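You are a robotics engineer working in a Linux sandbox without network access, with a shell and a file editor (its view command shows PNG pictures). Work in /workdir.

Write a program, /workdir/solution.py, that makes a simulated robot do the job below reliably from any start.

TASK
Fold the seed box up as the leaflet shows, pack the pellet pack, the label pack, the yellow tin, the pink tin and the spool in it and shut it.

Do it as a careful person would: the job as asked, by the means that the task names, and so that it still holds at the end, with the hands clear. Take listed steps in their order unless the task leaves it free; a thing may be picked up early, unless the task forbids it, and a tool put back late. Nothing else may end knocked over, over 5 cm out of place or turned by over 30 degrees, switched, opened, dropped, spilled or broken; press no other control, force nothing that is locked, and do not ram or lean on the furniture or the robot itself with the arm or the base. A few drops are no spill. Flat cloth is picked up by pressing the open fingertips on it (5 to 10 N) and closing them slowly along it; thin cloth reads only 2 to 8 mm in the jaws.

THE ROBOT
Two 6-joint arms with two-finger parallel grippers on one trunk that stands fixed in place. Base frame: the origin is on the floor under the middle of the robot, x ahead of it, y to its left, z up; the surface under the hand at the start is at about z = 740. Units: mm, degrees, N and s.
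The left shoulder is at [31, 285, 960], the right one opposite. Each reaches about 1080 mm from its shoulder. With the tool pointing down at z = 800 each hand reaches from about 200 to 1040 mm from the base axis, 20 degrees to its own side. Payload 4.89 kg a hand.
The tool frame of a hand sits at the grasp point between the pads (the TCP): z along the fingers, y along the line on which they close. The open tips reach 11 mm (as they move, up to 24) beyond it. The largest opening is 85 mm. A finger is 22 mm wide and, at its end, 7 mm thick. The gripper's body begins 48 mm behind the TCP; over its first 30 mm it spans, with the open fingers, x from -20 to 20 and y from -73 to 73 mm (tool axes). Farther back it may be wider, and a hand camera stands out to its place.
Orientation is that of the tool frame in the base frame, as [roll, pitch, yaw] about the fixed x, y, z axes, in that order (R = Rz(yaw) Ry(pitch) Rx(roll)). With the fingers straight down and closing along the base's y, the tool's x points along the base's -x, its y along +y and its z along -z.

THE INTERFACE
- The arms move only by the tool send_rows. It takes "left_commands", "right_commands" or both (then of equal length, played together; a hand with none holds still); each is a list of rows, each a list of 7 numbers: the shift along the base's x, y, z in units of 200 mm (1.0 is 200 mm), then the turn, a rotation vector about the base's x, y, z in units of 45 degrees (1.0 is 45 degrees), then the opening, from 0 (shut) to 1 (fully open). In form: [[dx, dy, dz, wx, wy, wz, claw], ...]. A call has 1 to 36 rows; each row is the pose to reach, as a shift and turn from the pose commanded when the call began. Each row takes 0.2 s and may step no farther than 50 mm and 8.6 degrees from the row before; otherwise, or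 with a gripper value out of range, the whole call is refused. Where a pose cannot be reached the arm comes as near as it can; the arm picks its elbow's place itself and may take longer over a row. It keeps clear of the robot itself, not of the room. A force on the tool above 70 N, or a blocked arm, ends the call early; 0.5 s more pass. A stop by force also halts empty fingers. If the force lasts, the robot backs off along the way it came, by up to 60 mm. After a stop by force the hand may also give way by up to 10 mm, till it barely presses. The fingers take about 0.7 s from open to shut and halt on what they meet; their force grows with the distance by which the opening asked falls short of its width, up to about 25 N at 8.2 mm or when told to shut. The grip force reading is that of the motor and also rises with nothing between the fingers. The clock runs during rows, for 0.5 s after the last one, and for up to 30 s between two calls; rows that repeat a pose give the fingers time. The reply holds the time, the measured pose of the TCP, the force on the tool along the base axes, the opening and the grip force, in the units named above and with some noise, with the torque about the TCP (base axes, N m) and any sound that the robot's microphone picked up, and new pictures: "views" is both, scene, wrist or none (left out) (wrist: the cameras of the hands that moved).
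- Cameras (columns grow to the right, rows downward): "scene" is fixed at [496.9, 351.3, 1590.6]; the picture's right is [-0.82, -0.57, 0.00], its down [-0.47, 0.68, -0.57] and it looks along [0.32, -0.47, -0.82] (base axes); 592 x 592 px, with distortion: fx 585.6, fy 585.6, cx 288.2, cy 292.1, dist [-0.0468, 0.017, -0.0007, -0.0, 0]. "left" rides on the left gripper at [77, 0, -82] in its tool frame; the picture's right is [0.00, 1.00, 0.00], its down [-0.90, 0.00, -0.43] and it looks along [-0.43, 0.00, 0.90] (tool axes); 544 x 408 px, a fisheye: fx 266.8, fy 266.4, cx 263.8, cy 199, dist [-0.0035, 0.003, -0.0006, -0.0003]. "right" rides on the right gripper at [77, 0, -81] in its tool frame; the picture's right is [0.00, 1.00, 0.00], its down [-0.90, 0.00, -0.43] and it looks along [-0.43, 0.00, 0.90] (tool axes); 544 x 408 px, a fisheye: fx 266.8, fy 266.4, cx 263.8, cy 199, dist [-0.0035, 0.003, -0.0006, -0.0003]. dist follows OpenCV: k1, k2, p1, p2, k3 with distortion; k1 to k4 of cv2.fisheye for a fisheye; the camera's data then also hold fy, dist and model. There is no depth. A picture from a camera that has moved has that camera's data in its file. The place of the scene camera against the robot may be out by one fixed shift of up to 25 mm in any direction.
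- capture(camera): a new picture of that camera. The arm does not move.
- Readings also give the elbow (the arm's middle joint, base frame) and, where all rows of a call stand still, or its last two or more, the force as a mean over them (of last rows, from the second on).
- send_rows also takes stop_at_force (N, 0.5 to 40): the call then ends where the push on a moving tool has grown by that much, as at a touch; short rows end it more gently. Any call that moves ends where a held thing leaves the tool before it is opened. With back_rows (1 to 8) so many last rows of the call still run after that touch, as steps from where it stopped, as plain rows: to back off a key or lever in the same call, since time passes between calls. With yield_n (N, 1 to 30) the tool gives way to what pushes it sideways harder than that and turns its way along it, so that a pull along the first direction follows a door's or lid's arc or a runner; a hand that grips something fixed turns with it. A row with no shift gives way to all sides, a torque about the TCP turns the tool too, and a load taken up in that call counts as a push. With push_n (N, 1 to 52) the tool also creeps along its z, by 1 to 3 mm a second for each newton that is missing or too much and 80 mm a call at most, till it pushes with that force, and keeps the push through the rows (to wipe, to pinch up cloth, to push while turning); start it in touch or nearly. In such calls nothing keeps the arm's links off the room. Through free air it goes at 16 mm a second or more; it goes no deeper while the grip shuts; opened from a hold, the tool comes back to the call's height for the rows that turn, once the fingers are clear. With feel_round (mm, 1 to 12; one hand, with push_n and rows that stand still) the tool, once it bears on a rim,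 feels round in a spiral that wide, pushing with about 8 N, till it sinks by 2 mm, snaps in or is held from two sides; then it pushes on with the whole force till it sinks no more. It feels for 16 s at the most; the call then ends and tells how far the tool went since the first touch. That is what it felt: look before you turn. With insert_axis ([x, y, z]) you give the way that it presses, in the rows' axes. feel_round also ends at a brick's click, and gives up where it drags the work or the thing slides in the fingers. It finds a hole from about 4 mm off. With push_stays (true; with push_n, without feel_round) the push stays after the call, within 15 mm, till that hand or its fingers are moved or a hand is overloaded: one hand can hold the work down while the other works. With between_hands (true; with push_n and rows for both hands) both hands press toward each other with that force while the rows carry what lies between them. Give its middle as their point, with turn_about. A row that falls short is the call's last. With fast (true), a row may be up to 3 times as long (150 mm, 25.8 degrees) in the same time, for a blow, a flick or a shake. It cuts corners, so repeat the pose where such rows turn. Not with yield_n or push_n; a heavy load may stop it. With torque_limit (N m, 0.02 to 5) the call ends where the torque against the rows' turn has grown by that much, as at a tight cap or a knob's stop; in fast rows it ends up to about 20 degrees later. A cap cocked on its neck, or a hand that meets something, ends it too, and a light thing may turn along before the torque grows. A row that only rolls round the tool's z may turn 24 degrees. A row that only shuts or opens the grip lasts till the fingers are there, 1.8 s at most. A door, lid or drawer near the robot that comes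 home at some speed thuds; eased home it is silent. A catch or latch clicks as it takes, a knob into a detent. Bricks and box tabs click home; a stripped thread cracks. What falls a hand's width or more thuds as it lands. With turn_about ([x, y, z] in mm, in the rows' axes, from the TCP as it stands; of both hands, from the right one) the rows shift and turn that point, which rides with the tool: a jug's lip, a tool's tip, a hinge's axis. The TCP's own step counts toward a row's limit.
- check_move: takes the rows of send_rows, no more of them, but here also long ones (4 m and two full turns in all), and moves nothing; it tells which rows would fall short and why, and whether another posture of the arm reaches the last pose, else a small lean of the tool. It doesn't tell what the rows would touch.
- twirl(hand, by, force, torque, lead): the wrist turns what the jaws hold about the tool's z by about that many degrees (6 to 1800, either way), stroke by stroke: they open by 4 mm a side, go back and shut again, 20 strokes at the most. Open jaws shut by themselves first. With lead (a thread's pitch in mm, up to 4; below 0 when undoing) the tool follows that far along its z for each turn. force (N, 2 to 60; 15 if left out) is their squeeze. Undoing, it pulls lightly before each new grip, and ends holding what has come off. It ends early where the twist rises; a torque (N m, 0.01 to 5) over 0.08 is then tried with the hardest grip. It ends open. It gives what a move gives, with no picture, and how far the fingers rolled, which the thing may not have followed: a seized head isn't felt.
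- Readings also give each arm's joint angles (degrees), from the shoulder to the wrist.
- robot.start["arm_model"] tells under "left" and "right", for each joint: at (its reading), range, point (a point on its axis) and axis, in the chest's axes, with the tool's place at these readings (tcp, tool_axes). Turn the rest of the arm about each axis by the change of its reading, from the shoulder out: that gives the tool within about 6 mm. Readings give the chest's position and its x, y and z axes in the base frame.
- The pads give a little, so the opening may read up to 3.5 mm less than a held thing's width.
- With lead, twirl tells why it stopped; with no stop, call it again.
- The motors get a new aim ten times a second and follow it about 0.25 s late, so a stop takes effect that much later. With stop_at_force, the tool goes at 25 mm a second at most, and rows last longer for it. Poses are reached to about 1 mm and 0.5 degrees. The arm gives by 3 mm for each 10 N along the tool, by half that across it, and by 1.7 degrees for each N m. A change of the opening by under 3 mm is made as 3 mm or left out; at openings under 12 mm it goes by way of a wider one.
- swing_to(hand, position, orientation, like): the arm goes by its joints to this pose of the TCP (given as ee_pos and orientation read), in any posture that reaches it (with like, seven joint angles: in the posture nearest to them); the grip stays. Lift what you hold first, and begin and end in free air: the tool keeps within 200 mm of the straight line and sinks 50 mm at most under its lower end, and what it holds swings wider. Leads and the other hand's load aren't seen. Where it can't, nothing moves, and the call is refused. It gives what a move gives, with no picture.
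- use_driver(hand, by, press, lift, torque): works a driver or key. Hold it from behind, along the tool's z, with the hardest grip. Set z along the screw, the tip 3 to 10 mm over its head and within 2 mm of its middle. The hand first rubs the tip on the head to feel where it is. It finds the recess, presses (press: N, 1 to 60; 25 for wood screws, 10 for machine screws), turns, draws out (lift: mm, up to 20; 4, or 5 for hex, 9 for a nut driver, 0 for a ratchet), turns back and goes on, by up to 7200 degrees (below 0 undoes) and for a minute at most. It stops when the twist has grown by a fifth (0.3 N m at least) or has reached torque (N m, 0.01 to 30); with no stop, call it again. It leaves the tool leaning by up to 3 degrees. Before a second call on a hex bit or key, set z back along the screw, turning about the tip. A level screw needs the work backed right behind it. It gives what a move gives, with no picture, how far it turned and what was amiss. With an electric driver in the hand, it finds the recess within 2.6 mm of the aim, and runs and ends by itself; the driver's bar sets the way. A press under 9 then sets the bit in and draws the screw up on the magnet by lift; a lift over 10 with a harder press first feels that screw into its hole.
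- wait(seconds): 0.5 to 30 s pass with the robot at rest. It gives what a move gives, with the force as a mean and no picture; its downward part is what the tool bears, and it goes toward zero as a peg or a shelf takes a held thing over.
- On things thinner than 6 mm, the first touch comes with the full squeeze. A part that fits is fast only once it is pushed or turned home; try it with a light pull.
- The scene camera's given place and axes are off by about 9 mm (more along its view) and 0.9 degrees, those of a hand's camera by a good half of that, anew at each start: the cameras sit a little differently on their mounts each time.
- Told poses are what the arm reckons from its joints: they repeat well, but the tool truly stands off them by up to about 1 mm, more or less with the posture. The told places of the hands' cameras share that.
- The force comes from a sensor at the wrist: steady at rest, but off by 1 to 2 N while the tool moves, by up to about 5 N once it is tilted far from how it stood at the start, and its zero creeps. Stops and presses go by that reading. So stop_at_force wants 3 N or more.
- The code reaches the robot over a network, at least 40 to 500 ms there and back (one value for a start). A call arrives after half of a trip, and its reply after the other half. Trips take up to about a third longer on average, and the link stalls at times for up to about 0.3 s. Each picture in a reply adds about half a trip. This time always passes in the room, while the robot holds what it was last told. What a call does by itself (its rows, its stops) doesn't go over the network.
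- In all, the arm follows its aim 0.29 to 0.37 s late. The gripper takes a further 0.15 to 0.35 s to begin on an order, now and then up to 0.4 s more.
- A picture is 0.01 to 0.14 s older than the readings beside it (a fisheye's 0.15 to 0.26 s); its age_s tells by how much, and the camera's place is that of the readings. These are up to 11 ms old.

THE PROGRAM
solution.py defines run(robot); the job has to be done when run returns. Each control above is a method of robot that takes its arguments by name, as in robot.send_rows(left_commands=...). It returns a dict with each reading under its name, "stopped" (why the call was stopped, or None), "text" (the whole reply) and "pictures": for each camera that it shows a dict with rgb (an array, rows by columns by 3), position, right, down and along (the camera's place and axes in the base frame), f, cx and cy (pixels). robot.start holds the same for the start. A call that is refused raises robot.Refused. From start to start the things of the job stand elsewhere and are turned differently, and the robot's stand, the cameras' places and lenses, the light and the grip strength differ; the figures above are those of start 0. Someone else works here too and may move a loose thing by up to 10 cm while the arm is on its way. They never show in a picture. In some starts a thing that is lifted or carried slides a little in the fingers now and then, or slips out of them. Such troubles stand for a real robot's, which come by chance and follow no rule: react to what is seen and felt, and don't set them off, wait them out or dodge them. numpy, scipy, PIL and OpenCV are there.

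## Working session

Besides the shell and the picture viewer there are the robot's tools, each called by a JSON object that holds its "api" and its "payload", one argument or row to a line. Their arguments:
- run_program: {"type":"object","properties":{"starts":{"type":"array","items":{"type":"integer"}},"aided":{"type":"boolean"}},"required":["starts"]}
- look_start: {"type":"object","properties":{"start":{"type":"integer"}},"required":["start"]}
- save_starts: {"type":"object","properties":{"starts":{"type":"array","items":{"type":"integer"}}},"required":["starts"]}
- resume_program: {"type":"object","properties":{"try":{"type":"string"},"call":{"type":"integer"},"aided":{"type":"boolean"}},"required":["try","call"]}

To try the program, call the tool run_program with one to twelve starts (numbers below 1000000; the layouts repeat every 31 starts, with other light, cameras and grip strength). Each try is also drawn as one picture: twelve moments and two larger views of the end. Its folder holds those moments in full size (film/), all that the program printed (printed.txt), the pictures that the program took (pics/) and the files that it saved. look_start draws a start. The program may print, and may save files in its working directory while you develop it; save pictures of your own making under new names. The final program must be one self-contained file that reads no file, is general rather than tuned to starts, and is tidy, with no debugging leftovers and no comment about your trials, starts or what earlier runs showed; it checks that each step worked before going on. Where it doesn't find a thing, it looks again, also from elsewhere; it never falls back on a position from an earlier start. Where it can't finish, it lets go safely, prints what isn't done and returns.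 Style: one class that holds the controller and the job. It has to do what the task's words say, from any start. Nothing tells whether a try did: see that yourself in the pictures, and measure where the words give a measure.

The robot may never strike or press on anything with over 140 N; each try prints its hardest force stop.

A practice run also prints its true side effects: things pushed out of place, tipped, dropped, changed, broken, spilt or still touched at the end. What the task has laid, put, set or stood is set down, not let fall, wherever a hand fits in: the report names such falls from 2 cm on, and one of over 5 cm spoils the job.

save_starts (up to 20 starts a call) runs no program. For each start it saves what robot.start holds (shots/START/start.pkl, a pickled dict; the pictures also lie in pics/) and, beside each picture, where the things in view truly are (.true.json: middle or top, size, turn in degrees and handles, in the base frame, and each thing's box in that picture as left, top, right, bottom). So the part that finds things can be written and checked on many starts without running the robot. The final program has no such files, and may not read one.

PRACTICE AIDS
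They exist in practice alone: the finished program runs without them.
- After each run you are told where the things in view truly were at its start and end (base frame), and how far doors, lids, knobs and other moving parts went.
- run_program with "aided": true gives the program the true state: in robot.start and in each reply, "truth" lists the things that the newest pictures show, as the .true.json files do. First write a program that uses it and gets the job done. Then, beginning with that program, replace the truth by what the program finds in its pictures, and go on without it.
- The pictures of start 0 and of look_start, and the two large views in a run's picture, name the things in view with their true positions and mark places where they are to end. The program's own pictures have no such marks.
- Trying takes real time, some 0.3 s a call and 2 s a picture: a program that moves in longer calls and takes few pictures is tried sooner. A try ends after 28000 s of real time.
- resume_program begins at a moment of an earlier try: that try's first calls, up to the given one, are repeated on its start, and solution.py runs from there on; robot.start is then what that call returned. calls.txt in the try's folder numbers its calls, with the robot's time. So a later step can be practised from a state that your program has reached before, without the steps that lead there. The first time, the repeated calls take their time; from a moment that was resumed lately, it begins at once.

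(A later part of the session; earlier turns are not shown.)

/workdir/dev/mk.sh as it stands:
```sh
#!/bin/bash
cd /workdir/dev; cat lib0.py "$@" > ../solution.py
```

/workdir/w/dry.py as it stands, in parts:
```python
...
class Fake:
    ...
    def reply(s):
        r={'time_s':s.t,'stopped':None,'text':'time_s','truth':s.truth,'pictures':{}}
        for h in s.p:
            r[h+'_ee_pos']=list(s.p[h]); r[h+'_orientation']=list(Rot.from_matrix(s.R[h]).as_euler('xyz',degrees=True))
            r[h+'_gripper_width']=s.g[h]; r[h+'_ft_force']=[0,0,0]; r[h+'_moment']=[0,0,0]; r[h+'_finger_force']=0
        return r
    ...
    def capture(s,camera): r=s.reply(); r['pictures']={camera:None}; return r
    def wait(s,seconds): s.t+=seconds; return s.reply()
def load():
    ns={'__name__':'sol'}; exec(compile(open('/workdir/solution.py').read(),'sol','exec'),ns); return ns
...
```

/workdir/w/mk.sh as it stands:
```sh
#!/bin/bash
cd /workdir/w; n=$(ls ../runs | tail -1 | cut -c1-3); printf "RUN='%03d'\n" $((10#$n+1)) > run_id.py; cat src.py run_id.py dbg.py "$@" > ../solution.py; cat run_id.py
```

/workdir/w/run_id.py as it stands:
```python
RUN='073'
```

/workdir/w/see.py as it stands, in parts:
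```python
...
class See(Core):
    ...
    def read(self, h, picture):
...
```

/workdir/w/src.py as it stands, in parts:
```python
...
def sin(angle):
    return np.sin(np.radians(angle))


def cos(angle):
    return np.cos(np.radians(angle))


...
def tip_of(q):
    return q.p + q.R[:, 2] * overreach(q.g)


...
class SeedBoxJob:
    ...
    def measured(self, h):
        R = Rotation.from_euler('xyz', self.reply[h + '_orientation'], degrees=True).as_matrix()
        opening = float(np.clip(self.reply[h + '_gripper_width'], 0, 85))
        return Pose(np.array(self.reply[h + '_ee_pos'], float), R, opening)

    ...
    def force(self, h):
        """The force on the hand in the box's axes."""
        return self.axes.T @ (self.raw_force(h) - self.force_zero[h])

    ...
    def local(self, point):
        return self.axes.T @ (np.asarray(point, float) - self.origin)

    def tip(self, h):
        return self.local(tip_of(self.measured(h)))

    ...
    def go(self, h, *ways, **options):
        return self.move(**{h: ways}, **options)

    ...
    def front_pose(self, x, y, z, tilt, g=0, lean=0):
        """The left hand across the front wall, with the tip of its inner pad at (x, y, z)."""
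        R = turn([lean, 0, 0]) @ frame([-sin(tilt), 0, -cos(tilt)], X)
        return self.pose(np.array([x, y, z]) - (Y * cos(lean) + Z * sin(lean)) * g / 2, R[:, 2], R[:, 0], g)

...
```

{"api": "resume_program", "payload": {
  "try": "072_start175",
  "call": 137,
  "aided": true
}}

```text
start 175: the program ran to its end; ended at 366 s after 2 calls; force stops 0; side effects: seed box is still touched; seed box front is still touched; seed box inner is still touched; picture: runs/073_start175/film.png
truly, at the start (base frame, mm): seed box middle [773.0, 12.0, 741.0], turned -150.0 degrees; pellet pack middle [692.0, 247.0, 752.0], turned -169.0 degrees; seed box inside top [774.0, 10.0, 743.0], turned -150.0 degrees; label pack middle [881.0, 265.0, 750.0], turned 39.0 degrees; yellow tin middle [666.0, 353.0, 751.0], turned 147.0 degrees; pink tin middle [888.0, 363.0, 751.0], turned 99.0 degrees; spool middle [786.0, 322.0, 753.0], turned -3.0 degrees; seed box right side middle [662.0, -52.0, 741.0], turned to 0.0 degrees (shut 90.0, open 0.0); seed box right front ear middle [607.0, 46.0, 741.0], turned to -0.0 degrees (shut 90.0, open 0.0); seed box right back ear middle [718.0, -149.0, 741.0], turned to 0.0 degrees (shut 90.0, open 0.0); seed box front wall middle [717.0, 109.0, 741.0], turned to -0.0 degrees (shut 90.0, open 0.0); seed box wall top middle [703.0, 134.0, 741.0], turned to -0.0 degrees (shut 90.0, open 0.0); seed box inner wall middle [688.0, 159.0, 741.0], turned to -0.0 degrees (shut 90.0, open 0.0); seed box back wall middle [829.0, -86.0, 741.0], turned to -0.0 degrees (shut 90.0, open 0.0); seed box right lid wing middle [782.0, -240.0, 741.0], turned to 0.0 degrees (shut 90.0, open 0.0); seed box left front ear middle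 [827.0, 172.0, 741.0], turned to -0.0 degrees (shut 90.0, open 0.0)
truly, at the end (base frame, mm): seed box middle [664.0, -232.0, 741.0], turned 179.0 degrees; pellet pack middle [692.0, 247.0, 752.0], turned -169.0 degrees; seed box inside top [664.0, -233.0, 743.0], turned 179.0 degrees; label pack middle [881.0, 265.0, 750.0], turned 39.0 degrees; yellow tin middle [666.0, 353.0, 751.0], turned 147.0 degrees; pink tin middle [888.0, 363.0, 751.0], turned 99.0 degrees; spool middle [786.0, 322.0, 753.0], turned -3.0 degrees; seed box right front ear middle [592.0, -148.0, 769.0], turned to 91.2 degrees (shut 90.0, open 0.0); seed box inner wall middle [665.0, -176.0, 798.0], turned to 28.8 degrees (shut 90.0, open 0.0); seed box wall top middle [665.0, -148.0, 794.0], turned to 56.6 degrees (shut 90.0, open 0.0); seed box front wall middle [665.0, -145.0, 767.0], turned to 90.0 degrees (shut 90.0, open 0.0); seed box back wall middle [662.0, -344.0, 741.0], turned to 0.0 degrees (shut 90.0, open 0.0); seed box left back ear middle [737.0, -316.0, 768.0], turned to 89.3 degrees (shut 90.0, open 0.0); seed box right side middle [561.0, -230.0, 767.0], turned to 87.0 degrees (shut 90.0, open 0.0); seed box right back ear middle [588.0, -314.0, 768.0], turned to 90.2 degrees (shut 90.0, open 0.0); seed box left side middle [767.0, -233.0, 767.0], turned to 86.9 degrees (shut 90.0, open 0.0)
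truly, parts that move: seed box right side turns from 90 (shut) to 0 (open) degrees: 0 at the start, 0 to 151.1 on the way, 87 at the end; seed box right front ear turns from 90 (shut) to 0 (open) degrees: -0 at the start, -44.8 to 165 on the way, 91.2 at the end; seed box right back ear turns from 90 (shut) to 0 (open) degrees: 0 at the start, -44.8 to 168.4 on the way, 90.2 at the end; seed box front wall turns from 90 (shut) to 0 (open) degrees: -0 at the start, -0 to 90.6 on the way, 90 at the end; seed box wall top turns from 90 (shut) to 0 (open) degrees: -0 at the start, -0 to 98.2 on the way, 56.6 at the end; seed box inner wall turns from 90 (shut) to 0 (open) degrees: -0 at the start, -0 to 54.6 on the way, 28.8 at the end; seed box back wall turns from 90 (shut) to 0 (open) degrees: -0 at the start, -0 to -0 on the way, 0 at the end; seed box right lid wing turns from 90 (shut) to 0 (open) degrees: 0 at the start, 0 to 0 on the way, 0 at the end
state loaded
front wall=90 inner wall=29 left back ear=89 left side=87 right back ear=90 right front ear=91 right side=87 wall top=57
([664.0, -232.0, 741.0], 179.0, 0) [ 663.2 -233.3  179.7]
front wall [ -1.3 -88.3  27. ]
wall top [ -1.4 -85.3  54. ]
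inner wall [ -1.5 -57.3  58. ]
```

{"api": "resume_program", "payload": {
  "try": "072_start175",
  "call": 138,
  "aided": true
}}

```text
start 175: the program ran to its end; ended at 370 s after 2 calls; force stops 0; side effects: seed box is still touched; seed box front is still touched; seed box inner is still touched; seed box roll is still touched; picture: runs/074_start175/film.png
truly, at the start (base frame, mm): seed box middle [773.0, 12.0, 741.0], turned -150.0 degrees; pellet pack middle [692.0, 247.0, 752.0], turned -169.0 degrees; seed box inside top [774.0, 10.0, 743.0], turned -150.0 degrees; label pack middle [881.0, 265.0, 750.0], turned 39.0 degrees; yellow tin middle [666.0, 353.0, 751.0], turned 147.0 degrees; pink tin middle [888.0, 363.0, 751.0], turned 99.0 degrees; spool middle [786.0, 322.0, 753.0], turned -3.0 degrees; seed box right side middle [662.0, -52.0, 741.0], turned to 0.0 degrees (shut 90.0, open 0.0); seed box right front ear middle [607.0, 46.0, 741.0], turned to -0.0 degrees (shut 90.0, open 0.0); seed box right back ear middle [718.0, -149.0, 741.0], turned to 0.0 degrees (shut 90.0, open 0.0); seed box front wall middle [717.0, 109.0, 741.0], turned to -0.0 degrees (shut 90.0, open 0.0); seed box wall top middle [703.0, 134.0, 741.0], turned to -0.0 degrees (shut 90.0, open 0.0); seed box inner wall middle [688.0, 159.0, 741.0], turned to -0.0 degrees (shut 90.0, open 0.0); seed box back wall middle [829.0, -86.0, 741.0], turned to -0.0 degrees (shut 90.0, open 0.0); seed box right lid wing middle [782.0, -240.0, 741.0], turned to 0.0 degrees (shut 90.0, open 0.0); seed box left front ear middle [827.0, 172.0, 741.0], turned to -0.0 degrees (shut 90.0, open 0.0)
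truly, at the end (base frame, mm): seed box middle [664.0, -231.0, 741.0], turned 179.0 degrees; pellet pack middle [692.0, 247.0, 752.0], turned -169.0 degrees; seed box inside top [664.0, -233.0, 743.0], turned 179.0 degrees; label pack middle [881.0, 265.0, 750.0], turned 39.0 degrees; yellow tin middle [666.0, 353.0, 751.0], turned 147.0 degrees; pink tin middle [888.0, 363.0, 751.0], turned 99.0 degrees; spool middle [786.0, 322.0, 753.0], turned -3.0 degrees; seed box right front ear middle [592.0, -147.0, 768.0], turned to 89.0 degrees (shut 90.0, open 0.0); seed box inner wall middle [665.0, -161.0, 786.0], turned to 107.9 degrees (shut 90.0, open 0.0); seed box front wall middle [665.0, -141.0, 767.0], turned to 82.2 degrees (shut 90.0, open 0.0); seed box wall top middle [665.0, -139.0, 796.0], turned to 20.4 degrees (shut 90.0, open 0.0); seed box back wall middle [662.0, -344.0, 741.0], turned to 0.0 degrees (shut 90.0, open 0.0); seed box left back ear middle [736.0, -316.0, 768.0], turned to 89.3 degrees (shut 90.0, open 0.0); seed box right side middle [562.0, -230.0, 767.0], turned to 88.7 degrees (shut 90.0, open 0.0); seed box right back ear middle [589.0, -313.0, 768.0], turned to 90.2 degrees (shut 90.0, open 0.0); seed box left side middle [766.0, -233.0, 767.0], turned to 88.7 degrees (shut 90.0, open 0.0)
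truly, parts that move: seed box right side turns from 90 (shut) to 0 (open) degrees: 0 at the start, 0 to 88.7 on the way, 88.7 at the end; seed box right front ear turns from 90 (shut) to 0 (open) degrees: -0 at the start, -0 to 91.3 on the way, 89 at the end; seed box right back ear turns from 90 (shut) to 0 (open) degrees: 0 at the start, 0 to 90.2 on the way, 90.2 at the end; seed box front wall turns from 90 (shut) to 0 (open) degrees: -0 at the start, -0 to 90.1 on the way, 82.2 at the end; seed box wall top turns from 90 (shut) to 0 (open) degrees: -0 at the start, -0 to 56.6 on the way, 20.4 at the end; seed box inner wall turns from 90 (shut) to 0 (open) degrees: -0 at the start, -0 to 107.9 on the way, 107.9 at the end; seed box back wall turns from 90 (shut) to 0 (open) degrees: -0 at the start, -0 to -0 on the way, 0 at the end; seed box right lid wing turns from 90 (shut) to 0 (open) degrees: 0 at the start, 0 to 0 on the way, 0 at the end
state loaded
front wall=82 inner wall=108 left back ear=89 left side=89 right back ear=90 right front ear=89 right side=89 wall top=20
([664.0, -231.0, 741.0], 179.0, 0) [ 663.2 -233.3  179.7]
front wall [ -1.3 -92.3  27. ]
wall top [ -1.3 -94.3  56. ]
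inner wall [ -1.4 -72.3  46. ]
```

{"api": "resume_program", "payload": {
  "try": "072_start175",
  "call": 177,
  "aided": true
}}

```text
start 175: the program ran to its end; ended at 460 s after 2 calls; force stops 0; side effects: seed box is still touched; seed box inner is still touched; picture: runs/075_start175/film.png
truly, at the start (base frame, mm): seed box middle [773.0, 12.0, 741.0], turned -150.0 degrees; pellet pack middle [692.0, 247.0, 752.0], turned -169.0 degrees; seed box inside top [774.0, 10.0, 743.0], turned -150.0 degrees; label pack middle [881.0, 265.0, 750.0], turned 39.0 degrees; yellow tin middle [666.0, 353.0, 751.0], turned 147.0 degrees; pink tin middle [888.0, 363.0, 751.0], turned 99.0 degrees; spool middle [786.0, 322.0, 753.0], turned -3.0 degrees; seed box right side middle [662.0, -52.0, 741.0], turned to 0.0 degrees (shut 90.0, open 0.0); seed box right front ear middle [607.0, 46.0, 741.0], turned to -0.0 degrees (shut 90.0, open 0.0); seed box right back ear middle [718.0, -149.0, 741.0], turned to 0.0 degrees (shut 90.0, open 0.0); seed box front wall middle [717.0, 109.0, 741.0], turned to -0.0 degrees (shut 90.0, open 0.0); seed box wall top middle [703.0, 134.0, 741.0], turned to -0.0 degrees (shut 90.0, open 0.0); seed box inner wall middle [688.0, 159.0, 741.0], turned to -0.0 degrees (shut 90.0, open 0.0); seed box back wall middle [829.0, -86.0, 741.0], turned to -0.0 degrees (shut 90.0, open 0.0); seed box right lid wing middle [782.0, -240.0, 741.0], turned to 0.0 degrees (shut 90.0, open 0.0); seed box left front ear middle [827.0, 172.0, 741.0], turned to -0.0 degrees (shut 90.0, open 0.0)
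truly, at the end (base frame, mm): seed box middle [664.0, -229.0, 741.0], turned 179.0 degrees; pellet pack middle [692.0, 247.0, 752.0], turned -169.0 degrees; seed box inside top [664.0, -231.0, 743.0], turned 179.0 degrees; label pack middle [881.0, 265.0, 750.0], turned 39.0 degrees; yellow tin middle [666.0, 353.0, 751.0], turned 147.0 degrees; pink tin middle [888.0, 363.0, 751.0], turned 99.0 degrees; spool middle [786.0, 322.0, 753.0], turned -3.0 degrees; seed box inner wall middle [666.0, -137.0, 791.0], turned to 76.9 degrees (shut 90.0, open 0.0); seed box wall top middle [666.0, -111.0, 785.0], turned to 45.2 degrees (shut 90.0, open 0.0); seed box right front ear middle [593.0, -146.0, 767.0], turned to 94.3 degrees (shut 90.0, open 0.0); seed box front wall middle [666.0, -126.0, 762.0], turned to 51.9 degrees (shut 90.0, open 0.0); seed box back wall middle [661.0, -341.0, 742.0], turned to 0.0 degrees (shut 90.0, open 0.0); seed box left back ear middle [735.0, -314.0, 767.0], turned to 89.3 degrees (shut 90.0, open 0.0); seed box right back ear middle [589.0, -310.0, 767.0], turned to 90.2 degrees (shut 90.0, open 0.0); seed box left side middle [765.0, -231.0, 767.0], turned to 90.4 degrees (shut 90.0, open 0.0); seed box right side middle [562.0, -227.0, 767.0], turned to 90.1 degrees (shut 90.0, open 0.0)
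truly, parts that move: seed box right side turns from 90 (shut) to 0 (open) degrees: 0 at the start, 0 to 90.1 on the way, 90.1 at the end; seed box right front ear turns from 90 (shut) to 0 (open) degrees: -0 at the start, -0 to 94.3 on the way, 94.3 at the end; seed box right back ear turns from 90 (shut) to 0 (open) degrees: 0 at the start, 0 to 90.2 on the way, 90.2 at the end; seed box front wall turns from 90 (shut) to 0 (open) degrees: -0 at the start, -0 to 90.2 on the way, 51.9 at the end; seed box wall top turns from 90 (shut) to 0 (open) degrees: -0 at the start, -0 to 67.9 on the way, 45.2 at the end; seed box inner wall turns from 90 (shut) to 0 (open) degrees: -0 at the start, -0 to 116.1 on the way, 76.9 at the end; seed box back wall turns from 90 (shut) to 0 (open) degrees: -0 at the start, -0 to 0.7 on the way, 0 at the end; seed box right lid wing turns from 90 (shut) to 0 (open) degrees: 0 at the start, 0 to 0 on the way, 0 at the end
state loaded
front wall=52 inner wall=77 left back ear=89 left side=90 right back ear=90 right front ear=94 right side=90 wall top=45
([664.0, -229.0, 741.0], 179.0, 0) [ 662.5 -230.2  178.9]
front wall [  -1.6 -104.2   22. ]
wall top [  -1.3 -119.2   45. ]
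inner wall [ -1.8 -93.2  51. ]
```

```bash
cd /workdir/w; cat > t5.py <<'E'
class E(Dbg):
    def state_line(s,tag):
        out={}
        for h in ('right',):
            r=s.robot.capture(camera=h)
            for x in r.get('truth') or []: out[x['name'].replace('seed box ','')]=x
        a=[out[n]['now'] if n in out else np.nan for n in ('front wall','wall top','inner wall')]
        m=s.measured('left'); pad=s.local(tip_of(m))+s.axes.T@m.R[:,1]*np.sign((s.axes.T@m.R[:,1])[1])*m.g/2
        f,r_,l=np.cumsum(a); hinge=np.array([-86.6-51.1*cos(f)-6.7*cos(r_),1.5+51.1*sin(f)+6.7*sin(r_)])
        b=out.get('seed box'); off=s.local(b['centre'])[1] if b else 0
        print(f'{tag:10s}',np.round(a),'pad',pad[1:],'radius %.1f'%np.linalg.norm(pad[1:]-hinge-[off,0]),'off %.1f'%off,'g %.1f'%m.g,'F',s.force('left'),'clicks',s.clicks)
def run(robot):
    s=E(robot); s.tag='p%d'%round(s.reply['time_s'])
    at=lambda y,z,lean,g=58: s.front_pose(52,y,z,10,g,lean)
    s.state_line('start')
    for w in ((-40, 53, 25, 54), (-41.5, 42, 20, 51), (-44.5, 31, 14, 47), (-50, 21, 7, 41),(-58, 13, 0, 34), (-63, 9, 0, 30), (-66, 9, 0, 25)):
        s.go('left',at(*w),step=4); s.state_line(str(w[:2]))
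E
./mk.sh t5.py
```

```text
RUN='076'
```

{"api": "resume_program", "payload": {
  "try": "072_start175",
  "call": 137,
  "aided": true
}}

```text
start 175: the program ran to its end; ended at 379 s after 16 calls; force stops 0; side effects: seed box is still touched; seed box front is still touched; seed box roll is still touched; seed box inner is still touched; picture: runs/076_start175/film.png
truly, at the start (base frame, mm): seed box middle [773.0, 12.0, 741.0], turned -150.0 degrees; pellet pack middle [692.0, 247.0, 752.0], turned -169.0 degrees; seed box inside top [774.0, 10.0, 743.0], turned -150.0 degrees; label pack middle [881.0, 265.0, 750.0], turned 39.0 degrees; yellow tin middle [666.0, 353.0, 751.0], turned 147.0 degrees; pink tin middle [888.0, 363.0, 751.0], turned 99.0 degrees; spool middle [786.0, 322.0, 753.0], turned -3.0 degrees; seed box right side middle [662.0, -52.0, 741.0], turned to 0.0 degrees (shut 90.0, open 0.0); seed box right front ear middle [607.0, 46.0, 741.0], turned to -0.0 degrees (shut 90.0, open 0.0); seed box right back ear middle [718.0, -149.0, 741.0], turned to 0.0 degrees (shut 90.0, open 0.0); seed box front wall middle [717.0, 109.0, 741.0], turned to -0.0 degrees (shut 90.0, open 0.0); seed box wall top middle [703.0, 134.0, 741.0], turned to -0.0 degrees (shut 90.0, open 0.0); seed box inner wall middle [688.0, 159.0, 741.0], turned to -0.0 degrees (shut 90.0, open 0.0); seed box back wall middle [829.0, -86.0, 741.0], turned to -0.0 degrees (shut 90.0, open 0.0); seed box right lid wing middle [782.0, -240.0, 741.0], turned to 0.0 degrees (shut 90.0, open 0.0); seed box left front ear middle [827.0, 172.0, 741.0], turned to -0.0 degrees (shut 90.0, open 0.0)
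truly, at the end (base frame, mm): seed box middle [665.0, -238.0, 741.0], turned 180.0 degrees; pellet pack middle [692.0, 247.0, 752.0], turned -169.0 degrees; seed box inside top [665.0, -240.0, 743.0], turned 180.0 degrees; label pack middle [881.0, 265.0, 750.0], turned 39.0 degrees; yellow tin middle [666.0, 353.0, 751.0], turned 147.0 degrees; pink tin middle [888.0, 363.0, 751.0], turned 99.0 degrees; spool middle [786.0, 322.0, 753.0], turned -3.0 degrees; seed box right front ear middle [593.0, -154.0, 767.0], turned to 89.1 degrees (shut 90.0, open 0.0); seed box inner wall middle [665.0, -165.0, 788.0], turned to 117.4 degrees (shut 90.0, open 0.0); seed box wall top middle [665.0, -142.0, 795.0], turned to 7.8 degrees (shut 90.0, open 0.0); seed box front wall middle [665.0, -147.0, 767.0], turned to 79.9 degrees (shut 90.0, open 0.0); seed box left back ear middle [738.0, -322.0, 767.0], turned to 89.2 degrees (shut 90.0, open 0.0); seed box back wall middle [665.0, -350.0, 742.0], turned to 0.0 degrees (shut 90.0, open 0.0); seed box right side middle [564.0, -238.0, 767.0], turned to 90.4 degrees (shut 90.0, open 0.0); seed box right back ear middle [592.0, -321.0, 767.0], turned to 90.1 degrees (shut 90.0, open 0.0); seed box left side middle [766.0, -238.0, 767.0], turned to 90.3 degrees (shut 90.0, open 0.0)
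truly, parts that move: seed box right side turns from 90 (shut) to 0 (open) degrees: 0 at the start, 0 to 90.4 on the way, 90.4 at the end; seed box right front ear turns from 90 (shut) to 0 (open) degrees: -0 at the start, -0 to 91.3 on the way, 89.1 at the end; seed box right back ear turns from 90 (shut) to 0 (open) degrees: 0 at the start, 0 to 90.2 on the way, 90.1 at the end; seed box front wall turns from 90 (shut) to 0 (open) degrees: -0 at the start, -0 to 90.1 on the way, 79.9 at the end; seed box wall top turns from 90 (shut) to 0 (open) degrees: -0 at the start, -0 to 65.7 on the way, 7.8 at the end; seed box inner wall turns from 90 (shut) to 0 (open) degrees: -0 at the start, -0 to 117.4 on the way, 117.4 at the end; seed box back wall turns from 90 (shut) to 0 (open) degrees: -0 at the start, -0 to 0.2 on the way, 0 at the end; seed box right lid wing turns from 90 (shut) to 0 (open) degrees: 0 at the start, 0 to 0 on the way, 0 at the end
state loaded
start      [90. 57. 29.] pad [-37.3  62.2] radius 45.5 off -1.3 g 58.5 F [ 1.2 -3.4 -1.4] clicks 0
(-40, 53)  [67. 66. 42.] pad [-40.   52.9] radius 55.5 off 6.7 g 58.1 F [-0.3 -7.  -2.2] clicks 0
(-41.5, 42) [68. 62. 49.] pad [-39.7  48.1] radius 55.8 off 6.7 g 56.2 F [ 2.1 -4.8  4.6] clicks 0
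(-44.5, 31) [72. 35. 86.] pad [-39.7  39. ] radius 56.7 off 6.7 g 51.7 F [1.4 1.4 6.9] clicks 0
(-50, 21)  [ 78.   9. 114.] pad [-40.5  33.2] radius 56.7 off 6.7 g 47.9 F [-0.3  9.  13.4] clicks 0
(-58, 13)  [ 79.   7. 117.] pad [-41.4  28.1] radius 57.5 off 6.7 g 48.3 F [-1.5 14.7 16.4] clicks 0
(-63, 9)   [ 79.   8. 117.] pad [-42.4  27.2] radius 57.4 off 5.7 g 48.3 F [-2.3 20.7 21.3] clicks 0
(-66, 9)   [ 80.   8. 117.] pad [-43.   26.5] radius 57.9 off 4.7 g 48.3 F [-3.4 21.  18.7] clicks 0
```

```bash
cd /workdir/w; cat > t5.py <<'E'
class E(Dbg):
    def state_line(s,tag):
        out={}
        for h in ('right',):
            r=s.robot.capture(camera=h)
            for x in r.get('truth') or []: out[x['name'].replace('seed box ','')]=x
        a=[out[n]['now'] if n in out else np.nan for n in ('front wall','wall top','inner wall')]
        m=s.measured('left'); pad=s.local(tip_of(m))+s.axes.T@m.R[:,1]*np.sign((s.axes.T@m.R[:,1])[1])*m.g/2
        b=out.get('seed box'); off=s.local(b['centre'])[1] if b else 0
        f,r_,l=np.cumsum(a); hinge=np.array([-86.6-51.1*cos(f)-6.7*cos(r_),1.5+51.1*sin(f)+6.7*sin(r_)])
        print(f'{tag:10s}',np.round(a),'pad',pad[1:],'rad %.1f'%np.linalg.norm(pad[1:]-hinge-[off,0]),'off %.1f'%off,'g %.1f'%m.g,'F',s.force('left'),'| R',s.tip('right'),s.force('right'),'g %.1f'%s.measured('right').g,s.reply['text'].count('click') or '')
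def run(robot):
    s=E(robot); s.tag='p%d'%round(s.reply['time_s'])
    at=lambda y,z,lean,g=58: s.front_pose(52,y,z,10,g,lean)
    s.state_line('start')
    s.robot.wait(seconds=2); s.state_line('waited')
    for w in ((-37.5,61,25,58),(-38,59,25,58),(-39,57,25,58),(-39.5,55,25,58),(-40,53,25,58),(-40, 53, 25, 54), (-41.5, 42, 20, 51), (-44.5, 31, 14, 47), (-50, 21, 7, 41)):
        s.go('left',at(*w),step=4,rest=2); s.state_line(str(w[:2]))
E
./mk.sh t5.py
```

```text
RUN='077'
```

{"api": "resume_program", "payload": {
  "try": "072_start175",
  "call": 137,
  "aided": true
}}

```text
start 175: the program ran to its end; ended at 385 s after 23 calls; force stops 0; side effects: seed box is still touched; seed box front is still touched; seed box inner is still touched; picture: runs/077_start175/film.png
truly, at the start (base frame, mm): seed box middle [773.0, 12.0, 741.0], turned -150.0 degrees; pellet pack middle [692.0, 247.0, 752.0], turned -169.0 degrees; seed box inside top [774.0, 10.0, 743.0], turned -150.0 degrees; label pack middle [881.0, 265.0, 750.0], turned 39.0 degrees; yellow tin middle [666.0, 353.0, 751.0], turned 147.0 degrees; pink tin middle [888.0, 363.0, 751.0], turned 99.0 degrees; spool middle [786.0, 322.0, 753.0], turned -3.0 degrees; seed box right side middle [662.0, -52.0, 741.0], turned to 0.0 degrees (shut 90.0, open 0.0); seed box right front ear middle [607.0, 46.0, 741.0], turned to -0.0 degrees (shut 90.0, open 0.0); seed box right back ear middle [718.0, -149.0, 741.0], turned to 0.0 degrees (shut 90.0, open 0.0); seed box front wall middle [717.0, 109.0, 741.0], turned to -0.0 degrees (shut 90.0, open 0.0); seed box wall top middle [703.0, 134.0, 741.0], turned to -0.0 degrees (shut 90.0, open 0.0); seed box inner wall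 middle [688.0, 159.0, 741.0], turned to -0.0 degrees (shut 90.0, open 0.0); seed box back wall middle [829.0, -86.0, 741.0], turned to -0.0 degrees (shut 90.0, open 0.0); seed box right lid wing middle [782.0, -240.0, 741.0], turned to 0.0 degrees (shut 90.0, open 0.0); seed box left front ear middle [827.0, 172.0, 741.0], turned to -0.0 degrees (shut 90.0, open 0.0)
truly, at the end (base frame, mm): seed box middle [664.0, -232.0, 741.0], turned 179.0 degrees; pellet pack middle [692.0, 247.0, 752.0], turned -169.0 degrees; seed box inside top [664.0, -234.0, 743.0], turned 179.0 degrees; label pack middle [881.0, 265.0, 750.0], turned 39.0 degrees; yellow tin middle [666.0, 353.0, 751.0], turned 147.0 degrees; pink tin middle [888.0, 363.0, 751.0], turned 99.0 degrees; spool middle [786.0, 322.0, 753.0], turned -3.0 degrees; seed box right front ear middle [593.0, -148.0, 767.0], turned to 90.1 degrees (shut 90.0, open 0.0); seed box inner wall middle [665.0, -168.0, 775.0], turned to 45.0 degrees (shut 90.0, open 0.0); seed box wall top middle [665.0, -148.0, 792.0], turned to 91.9 degrees (shut 90.0, open 0.0); seed box front wall middle [665.0, -145.0, 767.0], turned to 88.3 degrees (shut 90.0, open 0.0); seed box back wall middle [663.0, -344.0, 741.0], turned to 0.0 degrees (shut 90.0, open 0.0); seed box left back ear middle [736.0, -317.0, 767.0], turned to 89.3 degrees (shut 90.0, open 0.0); seed box right side middle [562.0, -231.0, 767.0], turned to 89.3 degrees (shut 90.0, open 0.0); seed box right back ear middle [590.0, -314.0, 767.0], turned to 90.2 degrees (shut 90.0, open 0.0); seed box left side middle [766.0, -233.0, 767.0], turned to 89.3 degrees (shut 90.0, open 0.0)
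truly, parts that move: seed box right side turns from 90 (shut) to 0 (open) degrees: 0 at the start, 0 to 89.3 on the way, 89.3 at the end; seed box right front ear turns from 90 (shut) to 0 (open) degrees: -0 at the start, -0 to 93.7 on the way, 90.1 at the end; seed box right back ear turns from 90 (shut) to 0 (open) degrees: 0 at the start, 0 to 90.2 on the way, 90.2 at the end; seed box front wall turns from 90 (shut) to 0 (open) degrees: -0 at the start, -0 to 90.6 on the way, 88.3 at the end; seed box wall top turns from 90 (shut) to 0 (open) degrees: -0 at the start, -0 to 91.9 on the way, 91.9 at the end; seed box inner wall turns from 90 (shut) to 0 (open) degrees: -0 at the start, -0 to 45 on the way, 45 at the end; seed box back wall turns from 90 (shut) to 0 (open) degrees: -0 at the start, -0 to -0 on the way, 0 at the end; seed box right lid wing turns from 90 (shut) to 0 (open) degrees: 0 at the start, 0 to 0 on the way, 0 at the end
state loaded
start      [90. 57. 29.] pad [-37.3  62.2] rad 45.5 off -1.3 g 58.5 F [ 1.2 -3.4 -1.4] | R [-10.5  30.1   7.8] [-0.4 -0.7 29.1] g 49.8 
waited     [90. 57. 29.] pad [-37.3  62.2] rad 45.6 off -1.3 g 58.5 F [ 1.2 -3.4 -1.4] | R [-10.5  30.1   7.8] [-0.4 -0.7 29.1] g 49.8 
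(-37.5, 61) [90. 56. 29.] pad [-37.   62.6] rad 45.9 off -1.3 g 58.9 F [ 0.3 -4.   1.6] | R [-10.5  30.2   7.8] [-0.6 -0.6 28.7] g 49.8 
(-38, 59)  [89. 60. 29.] pad [-37.9  59.5] rad 45.1 off -1.3 g 58.5 F [ 0.8 -2.7  1.8] | R [-10.5  30.2   7.8] [-0.6 -0.6 28.7] g 49.8 
(-39, 57)  [88. 64. 30.] pad [-38.7  56.9] rad 45.6 off -1.3 g 58.5 F [ 0.8 -1.9  1.4] | R [-10.5  30.2   7.8] [-0.6 -0.6 28.7] g 49.8 
(-39.5, 55) [87. 66. 31.] pad [-39.2  55.3] rad 45.9 off -1.3 g 58.5 F [ 1.6 -1.8  1.5] | R [-10.5  30.2   7.8] [-0.6 -0.5 28.6] g 49.8 
(-40, 53)  [85. 68. 32.] pad [-39.4  53. ] rad 46.8 off -1.3 g 58.5 F [ 0.5 -1.6  1.7] | R [-10.5  30.2   7.8] [-0.6 -0.6 28.7] g 49.8 
(-40, 53)  [91. 66. 32.] pad [-40.9  50.9] rad 40.5 off -1.3 g 53.6 F [ 1.6 -6.  -1.7] | R [-10.5  30.3   7.8] [-0.5 -0.3 28.7] g 49.8 
(-41.5, 42) [90. 71. 36.] pad [-42.  44.] rad 40.9 off -1.3 g 51.3 F [-0.2 -3.   2.4] | R [-10.5  30.1   7.7] [ 1.   1.3 30. ] g 50.2 
(-44.5, 31) [90. 83. 40.] pad [-45.3  31.4] rad 42.4 off -1.3 g 46.0 F [ 1.  -1.   2.6] | R [-10.4  30.5   7.8] [ 0.4 -1.4 29.6] g 49.8 
(-50, 21)  [88. 92. 45.] pad [-51.1  22.4] rad 43.7 off -1.3 g 39.5 F [-0.1 -0.8  2.7] | R [-10.3  30.4   7.8] [ 0.8 -1.4 29.7] g 49.8
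```

```bash
cd /workdir/w; python - <<'E'
s=open('t5.py').read(); s=s[:s.index('def run')]
open('t5c.py','w').write(s)
open('t5.py','w').write(s+'''
def run(robot):
    s=E(robot); s.tag='p%d'%round(s.reply['time_s'])
    at=lambda y,z,lean,g=58: s.front_pose(52,y,z,10,g,lean)
    s.state_line('start')
    s.go('left',at(-38,59.7,25,54),step=4); s.state_line('1 row')
    s.go('left',at(-39,56.3,25,54),step=4); s.state_line('2 row')
    s.go('left',at(-40,53,25,54),step=4); s.state_line('3 row')
    for i in range(5):
        s.go('left',at(-37,63,25),step=4,rest=2); s.state_line('back')
        s.go('left',at(-40,53,25,54),step=4); s.state_line('seg')
''')
E
./mk.sh t5.py
```

```text
RUN='078'
```

{"api": "resume_program", "payload": {
  "try": "072_start175",
  "call": 137,
  "aided": true
}}

```text
start 175: the program ran to its end; ended at 390 s after 28 calls; force stops 0; side effects: seed box is still touched; seed box front is still touched; seed box inner is still touched; picture: runs/078_start175/film.png
truly, at the start (base frame, mm): seed box middle [773.0, 12.0, 741.0], turned -150.0 degrees; pellet pack middle [692.0, 247.0, 752.0], turned -169.0 degrees; seed box inside top [774.0, 10.0, 743.0], turned -150.0 degrees; label pack middle [881.0, 265.0, 750.0], turned 39.0 degrees; yellow tin middle [666.0, 353.0, 751.0], turned 147.0 degrees; pink tin middle [888.0, 363.0, 751.0], turned 99.0 degrees; spool middle [786.0, 322.0, 753.0], turned -3.0 degrees; seed box right side middle [662.0, -52.0, 741.0], turned to 0.0 degrees (shut 90.0, open 0.0); seed box right front ear middle [607.0, 46.0, 741.0], turned to -0.0 degrees (shut 90.0, open 0.0); seed box right back ear middle [718.0, -149.0, 741.0], turned to 0.0 degrees (shut 90.0, open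 0.0); seed box front wall middle [717.0, 109.0, 741.0], turned to -0.0 degrees (shut 90.0, open 0.0); seed box wall top middle [703.0, 134.0, 741.0], turned to -0.0 degrees (shut 90.0, open 0.0); seed box inner wall middle [688.0, 159.0, 741.0], turned to -0.0 degrees (shut 90.0, open 0.0); seed box back wall middle [829.0, -86.0, 741.0], turned to -0.0 degrees (shut 90.0, open 0.0); seed box right lid wing middle [782.0, -240.0, 741.0], turned to 0.0 degrees (shut 90.0, open 0.0); seed box left front ear middle [827.0, 172.0, 741.0], turned to -0.0 degrees (shut 90.0, open 0.0)
truly, at the end (base frame, mm): seed box middle [664.0, -234.0, 741.0], turned 180.0 degrees; pellet pack middle [692.0, 247.0, 752.0], turned -169.0 degrees; seed box inside top [664.0, -236.0, 743.0], turned 180.0 degrees; label pack middle [881.0, 265.0, 750.0], turned 39.0 degrees; yellow tin middle [666.0, 353.0, 751.0], turned 147.0 degrees; pink tin middle [888.0, 363.0, 751.0], turned 99.0 degrees; spool middle [786.0, 322.0, 753.0], turned -3.0 degrees; seed box right front ear middle [590.0, -150.0, 769.0], turned to 89.0 degrees (shut 90.0, open 0.0); seed box wall top middle [664.0, -146.0, 794.0], turned to 69.1 degrees (shut 90.0, open 0.0); seed box inner wall middle [664.0, -174.0, 793.0], turned to 32.6 degrees (shut 90.0, open 0.0); seed box front wall middle [664.0, -145.0, 767.0], turned to 84.4 degrees (shut 90.0, open 0.0); seed box back wall middle [664.0, -346.0, 742.0], turned to 0.0 degrees (shut 90.0, open 0.0); seed box left back ear middle [738.0, -318.0, 768.0], turned to 89.3 degrees (shut 90.0, open 0.0); seed box right back ear middle [590.0, -317.0, 768.0], turned to 90.2 degrees (shut 90.0, open 0.0); seed box right side middle [561.0, -234.0, 767.0], turned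 to 86.9 degrees (shut 90.0, open 0.0); seed box left side middle [767.0, -234.0, 767.0], turned to 87.0 degrees (shut 90.0, open 0.0)
truly, parts that move: seed box right side turns from 90 (shut) to 0 (open) degrees: 0 at the start, 0 to 87 on the way, 86.9 at the end; seed box right front ear turns from 90 (shut) to 0 (open) degrees: -0 at the start, -0 to 91.3 on the way, 89 at the end; seed box right back ear turns from 90 (shut) to 0 (open) degrees: 0 at the start, 0 to 90.2 on the way, 90.2 at the end; seed box front wall turns from 90 (shut) to 0 (open) degrees: -0 at the start, -0 to 90.1 on the way, 84.4 at the end; seed box wall top turns from 90 (shut) to 0 (open) degrees: -0 at the start, -0 to 69.1 on the way, 69.1 at the end; seed box inner wall turns from 90 (shut) to 0 (open) degrees: -0 at the start, -0 to 32.6 on the way, 32.6 at the end; seed box back wall turns from 90 (shut) to 0 (open) degrees: -0 at the start, -0 to -0 on the way, 0 at the end; seed box right lid wing turns from 90 (shut) to 0 (open) degrees: 0 at the start, 0 to 0 on the way, 0 at the end
state loaded
start      [90. 57. 29.] pad [-37.3  62.2] rad 45.5 off -1.3 g 58.5 F [ 1.2 -3.4 -1.4] | R [-10.5  30.1   7.8] [-0.4 -0.7 29.1] g 49.8 
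1 row      [88. 60. 30.] pad [-39.2  60.5] rad 43.6 off 0.7 g 54.7 F [-0.5 -2.9  1.5] | R [-10.6  31.9   7.7] [ 0.8  1.8 29. ] g 50.2 
2 row      [87. 64. 30.] pad [-39.1  57.1] rad 43.6 off 0.7 g 54.7 F [ 1.9 -2.   1.5] | R [-10.5  31.9   7.6] [ 0.8  1.9 29.3] g 50.2 
3 row      [84. 69. 32.] pad [-40.7  53.6] rad 44.5 off 0.7 g 54.7 F [ 1.3 -1.4  1.2] | R [-10.5  31.9   7.6] [ 0.8  2.  29. ] g 50.2 
back       [85. 60. 30.] pad [-37.9  63. ] rad 47.8 off 0.7 g 58.1 F [ 0.5 -2.7 -1.7] | R [-10.5  31.9   7.6] [ 1.1  2.  29.3] g 50.2 
seg        [86. 68. 32.] pad [-40.2  53.7] rad 43.6 off 0.7 g 54.3 F [ 1.6 -1.2  1.7] | R [-10.5  31.9   7.6] [ 0.7  1.9 29.1] g 50.2 
back       [84. 60. 30.] pad [-37.6  63.2] rad 48.4 off 0.7 g 58.5 F [ 1.3 -2.8 -1.6] | R [-10.5  31.9   7.6] [ 1.   2.  29.2] g 50.2 
seg        [86. 68. 32.] pad [-41.2  52.9] rad 42.1 off 0.7 g 52.8 F [ 0.4 -1.8  1.5] | R [-10.5  31.9   7.6] [ 0.9  2.1 29.2] g 50.2 
back       [84. 60. 31.] pad [-37.9  62.5] rad 48.0 off 0.7 g 58.1 F [ 1.  -2.9 -1.4] | R [-10.5  31.9   7.6] [ 0.9  1.9 29.2] g 50.2 
seg        [88. 67. 32.] pad [-40.9  52.9] rad 41.3 off 0.7 g 52.4 F [ 0.6 -1.7  1.3] | R [-10.5  31.9   7.6] [ 0.6  2.  28.9] g 50.2 
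back       [84. 60. 30.] pad [-37.8  63.3] rad 48.4 off 0.7 g 58.5 F [ 0.5 -3.  -1.5] | R [-10.5  31.9   7.6] [ 0.9  2.  29.3] g 50.2 
seg        [85. 68. 32.] pad [-40.1  53.7] rad 44.3 off 0.7 g 54.7 F [ 1.2 -1.5  0.9] | R [-10.6  31.9   7.6] [ 0.7  2.  28.9] g 50.2 
back       [84. 60. 30.] pad [-38.3  63.1] rad 48.0 off 0.7 g 58.1 F [ 1.2 -2.6 -1.6] | R [-10.6  31.9   7.6] [ 0.9  1.9 29.2] g 50.2 
seg        [84. 69. 33.] pad [-40.9  52.8] rad 44.1 off 0.7 g 54.0 F [ 0.8 -2.3  2. ] | R [-9.9 31.9  7.8] [ 3.1  3.2 32.9] g 42.9
```

```bash
cd /workdir/w; cat ends.py; python ends.py 072
```

```text
import sys,glob
from PIL import Image,ImageDraw
ds=sorted(d for r in sys.argv[1:] for d in glob.glob(f'/workdir/runs/{r}_start*'))
n=len(ds); c=min(n,5) if n<=10 else 6; rows=(n+c-1)//c; S=300
W=Image.new('RGB',(S*c,S*2*rows))
for i,d in enumerate(ds):
    x,y=S*(i%c),2*S*(i//c)
    W.paste(Image.open(sorted(glob.glob(d+'/pics/*_right.png'))[-3]).crop((130,0,538,408)).resize((S,S)),(x,y))
    im=Image.open(sorted(glob.glob(d+'/film/*'))[-1]); w,h=im.size
    W.paste(im.crop((int(.15*w),int(.25*h),int(.85*w),int(.95*h))).resize((S,S)),(x,y+S))
    ImageDraw.Draw(W).text((x+4,y+4),d.split('/')[-1],fill='yellow')
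W.save('/tmp/m.png')
```

View /tmp/m.png

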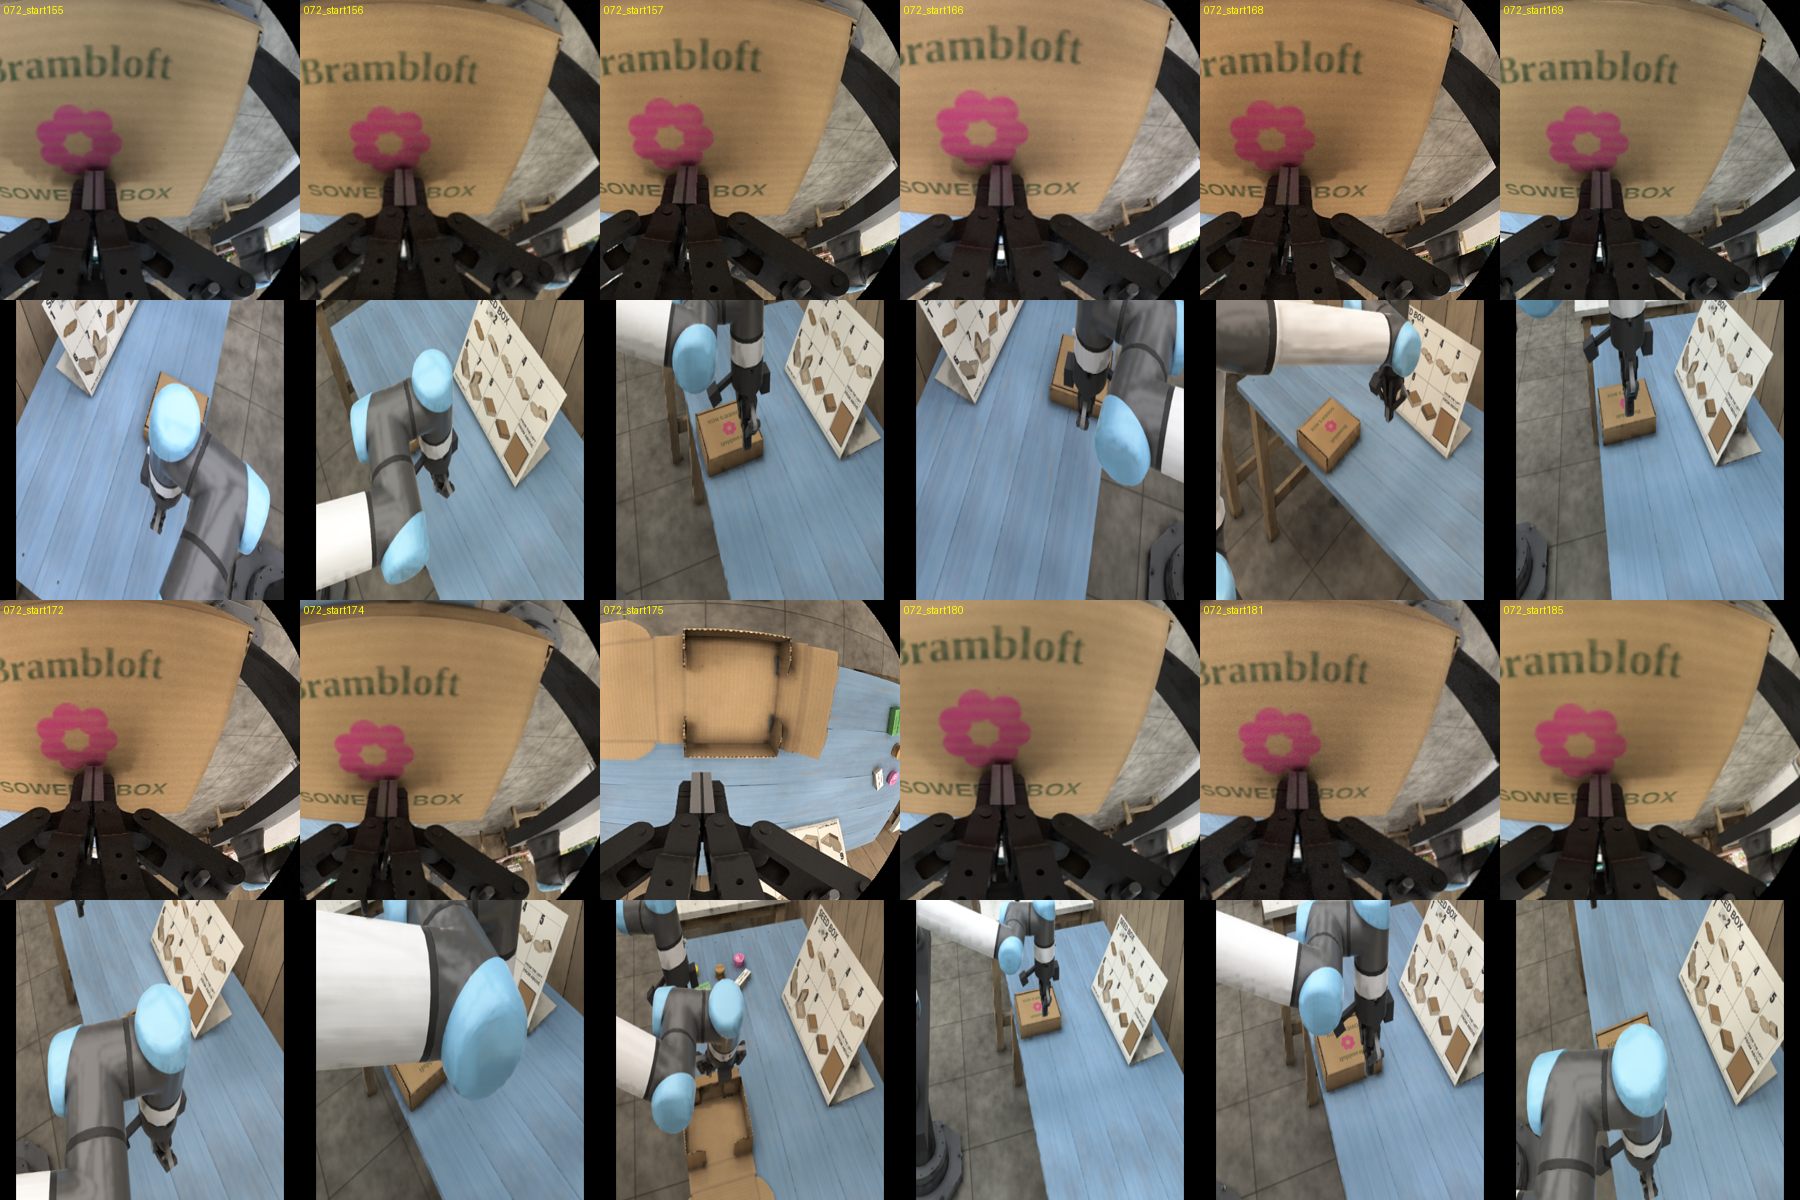

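```bash
cd /workdir/w; cat > trays.py <<'E'
import sys,glob,re,pickle,numpy as np,cv2
T=[]
for f in sorted(glob.glob(f'/workdir/w/log/{sys.argv[1]}_???.txt')):
    m=re.findall(r'#(\d+) tray t',open(f).read())
    if not m: continue
    im=pickle.load(open(f[:-4]+'_%03d.pkl'%int(m[-1]),'rb'))['picture']['rgb'][30:270,190:430,::-1]
    im=cv2.resize(im,(300,300)); cv2.putText(im,f[-7:-4],(4,14),0,.5,(0,255,255)); T.append(im)
while len(T)%4: T.append(T[0]*0)
cv2.imwrite('/tmp/m.png',np.vstack([np.hstack(T[i:i+4]) for i in range(0,len(T),4)]))
E
python trays.py 072; grep -h "table edge t=[0-9]* [a-z]" log/072_*.txt | awk '{print $(NF-1)}' | tr -d '[]' | sort -n | uniq -c | tr '\n' ';'; echo; for t in 386 372; do sed -n '/=== pack/,/=== shut/p' log/072_$t.txt | grep -E "stop|>>|set down|gripped|table edge" | cut -c1-140; done
```

```text
      1 -1.;      4 -0.5;     16 0.;      8 0.5;     15 1.;      5 1.5;      8 2.;      5 2.5;      2 4.5;
#256 gripped t=651 | L [-152.8 -285.8    7.4] e[ 0.3 -0.5  0.9] F[ 0.1 -0.1  1.7] g39.3
#257 table edge t=651 pellet pack [2.5] 57
#260 >>  stopped in row 11 (left hand): the force on the tool changed by as muc
#260 set down t=661 | L [ 41.6 -27.3  10.3] e[0. 0. 0.] F[-0.4  1.5  1.1] g39.3
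#268 gripped t=673 | L [ -61.6 -299.5    7.4] e[-0.4 -0.3  0.1] F[-0.1  0.   0.7] g29.7
#269 table edge t=673 label pack [0.5] 54
#270 >>  stopped in row 5 (left hand): the held thing left the tool; the comman
#270 stop t=675 | L [ -56.4 -250.3   43.7] e[0. 0. 0.] F[-0.3  0.1  0.5] g24.1 | R [ 42.5 319.8 249.7] e[0. 0. 0.] F[ 1.3 -0.5 -0.5] g0.0
#286 gripped t=698 | L [ -57.8 -295.4    7.3] e[-0.2 -0.1  0. ] F[-0.1  0.4  0.4] g29.7
#287 table edge t=698 label pack [0.5] 54
#290 >>  stopped in row 11 (left hand): the force on the tool changed by as muc
#290 set down t=705 | L [-45.3 -32.1  10.4] e[0. 0. 0.] F[-0.3  1.5  2.2] g29.7
#298 gripped t=719 | L [-253.1 -456.1    6.1] e[ 0.6 -0.4  0.5] F[-0.4  0.8  0.9] g50.2
#299 table edge t=719 yellow tin [1.] 70
#302 >>  stopped in row 11 (left hand): the force on the tool changed by as muc
#302 set down t=727 | L [-61.2  24.    8.6] e[0. 0. 0.] F[0.2 1.  1.7] g50.2
#310 gripped t=742 | L [ -79.8 -405.9    6.1] e[-0.6  0.3  0.5] F[-0.2  0.9  1.2] g50.2
#311 table edge t=742 pink tin [1.] 69
#314 >>  stopped in row 11 (left hand): the force on the tool changed by as muc
#314 set down t=751 | L [-3.2 35.6  8.9] e[0. 0. 0.] F[-0.1  0.9  1.1] g50.2
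#322 gripped t=764 | L [ -90.  -485.7    6.3] e[ 0.8 -0.4 -0.1] F[-0.1  0.9  1. ] g43.6
#323 table edge t=764 spool [1.] 74
#326 >>  stopped in row 11 (left hand): the force on the tool changed by as muc
#326 set down t=773 | L [54.1 28.1  9.6] e[0. 0. 0.] F[-0.4  0.9  1.5] g43.2
#254 gripped t=674 | L [-154.5 -297.3    7.4] e[ 0.1 -0.7  0.9] F[-0.2  0.3  0.6] g39.2
#255 table edge t=674 pellet pack [-0.5] 53
#258 >>  stopped in row 11 (left hand): the force on the tool changed by as muc
#258 set down t=682 | L [ 41.9 -27.1  10. ] e[0. 0. 0.] F[-0.1  0.7  1.2] g39.2
#266 gripped t=696 | L [ -82.9 -422.1    7. ] e[-0.6 -0.8 -0.3] F[-0.5  0.2  0.4] g29.7
#267 table edge t=696 label pack [-0.5] 49
#270 >>  stopped in row 11 (left hand): the force on the tool changed by as muc
#270 set down t=706 | L [-45.6 -32.    9.7] e[0. 0. 0.] F[-0.9  0.4  1. ] g29.7
#278 gripped t=719 | L [ -10.6 -259.5    5.7] e[ 0.2 -0.3  0.2] F[-0.3  0.3  0.1] g49.7
#279 table edge t=719 yellow tin [0.] 56
#282 >>  stopped in row 11 (left hand): the force on the tool changed by as muc
#282 set down t=727 | L [-61.2  23.9   8.7] e[0. 0. 0.] F[-0.8  1.   1.6] g49.7
#290 gripped t=742 | L [-292.6 -380.4    5.4] e[-0.1 -0.3 -0.1] F[-0.8  1.1  0.5] g49.3
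#291 table edge t=742 pink tin [0.] 64
#292 >>  stopped in row 12 (left hand): the held thing left the tool; the comma
#292 stop t=745 | L [  -2.8 -150.3   77. ] e[0. 0. 0.] F[-0.8  0.7  0.2] g43.8 | R [ 43.4 318.9 250.1] e[0. 0. 0.] F[-0.2 -0.6 -0.5] g0.0
#308 gripped t=773 | L [ -20.8 -172.4    6.1] e[-0.2  0.3  0.5] F[-0.8  0.2 -0.2] g50.0
#309 table edge t=773 pink tin [0.] 64
#312 >>  stopped in row 11 (left hand): the force on the tool changed by as muc
#312 set down t=781 | L [-3.  34.8  9. ] e[0. 0. 0.] F[-0.8  0.6  1.5] g50.0
#320 gripped t=796 | L [-207.5 -456.8    6. ] e[ 0.6  0.1 -0.3] F[-0.6  0.9  1.2] g43.8
#321 table edge t=796 spool [0.] 67
#324 >>  stopped in row 11 (left hand): the force on the tool changed by as muc
#324 set down t=806 | L [54.5 28.   8.9] e[0. 0. 0.] F[-0.7  0.3  1.1] g43.8
```

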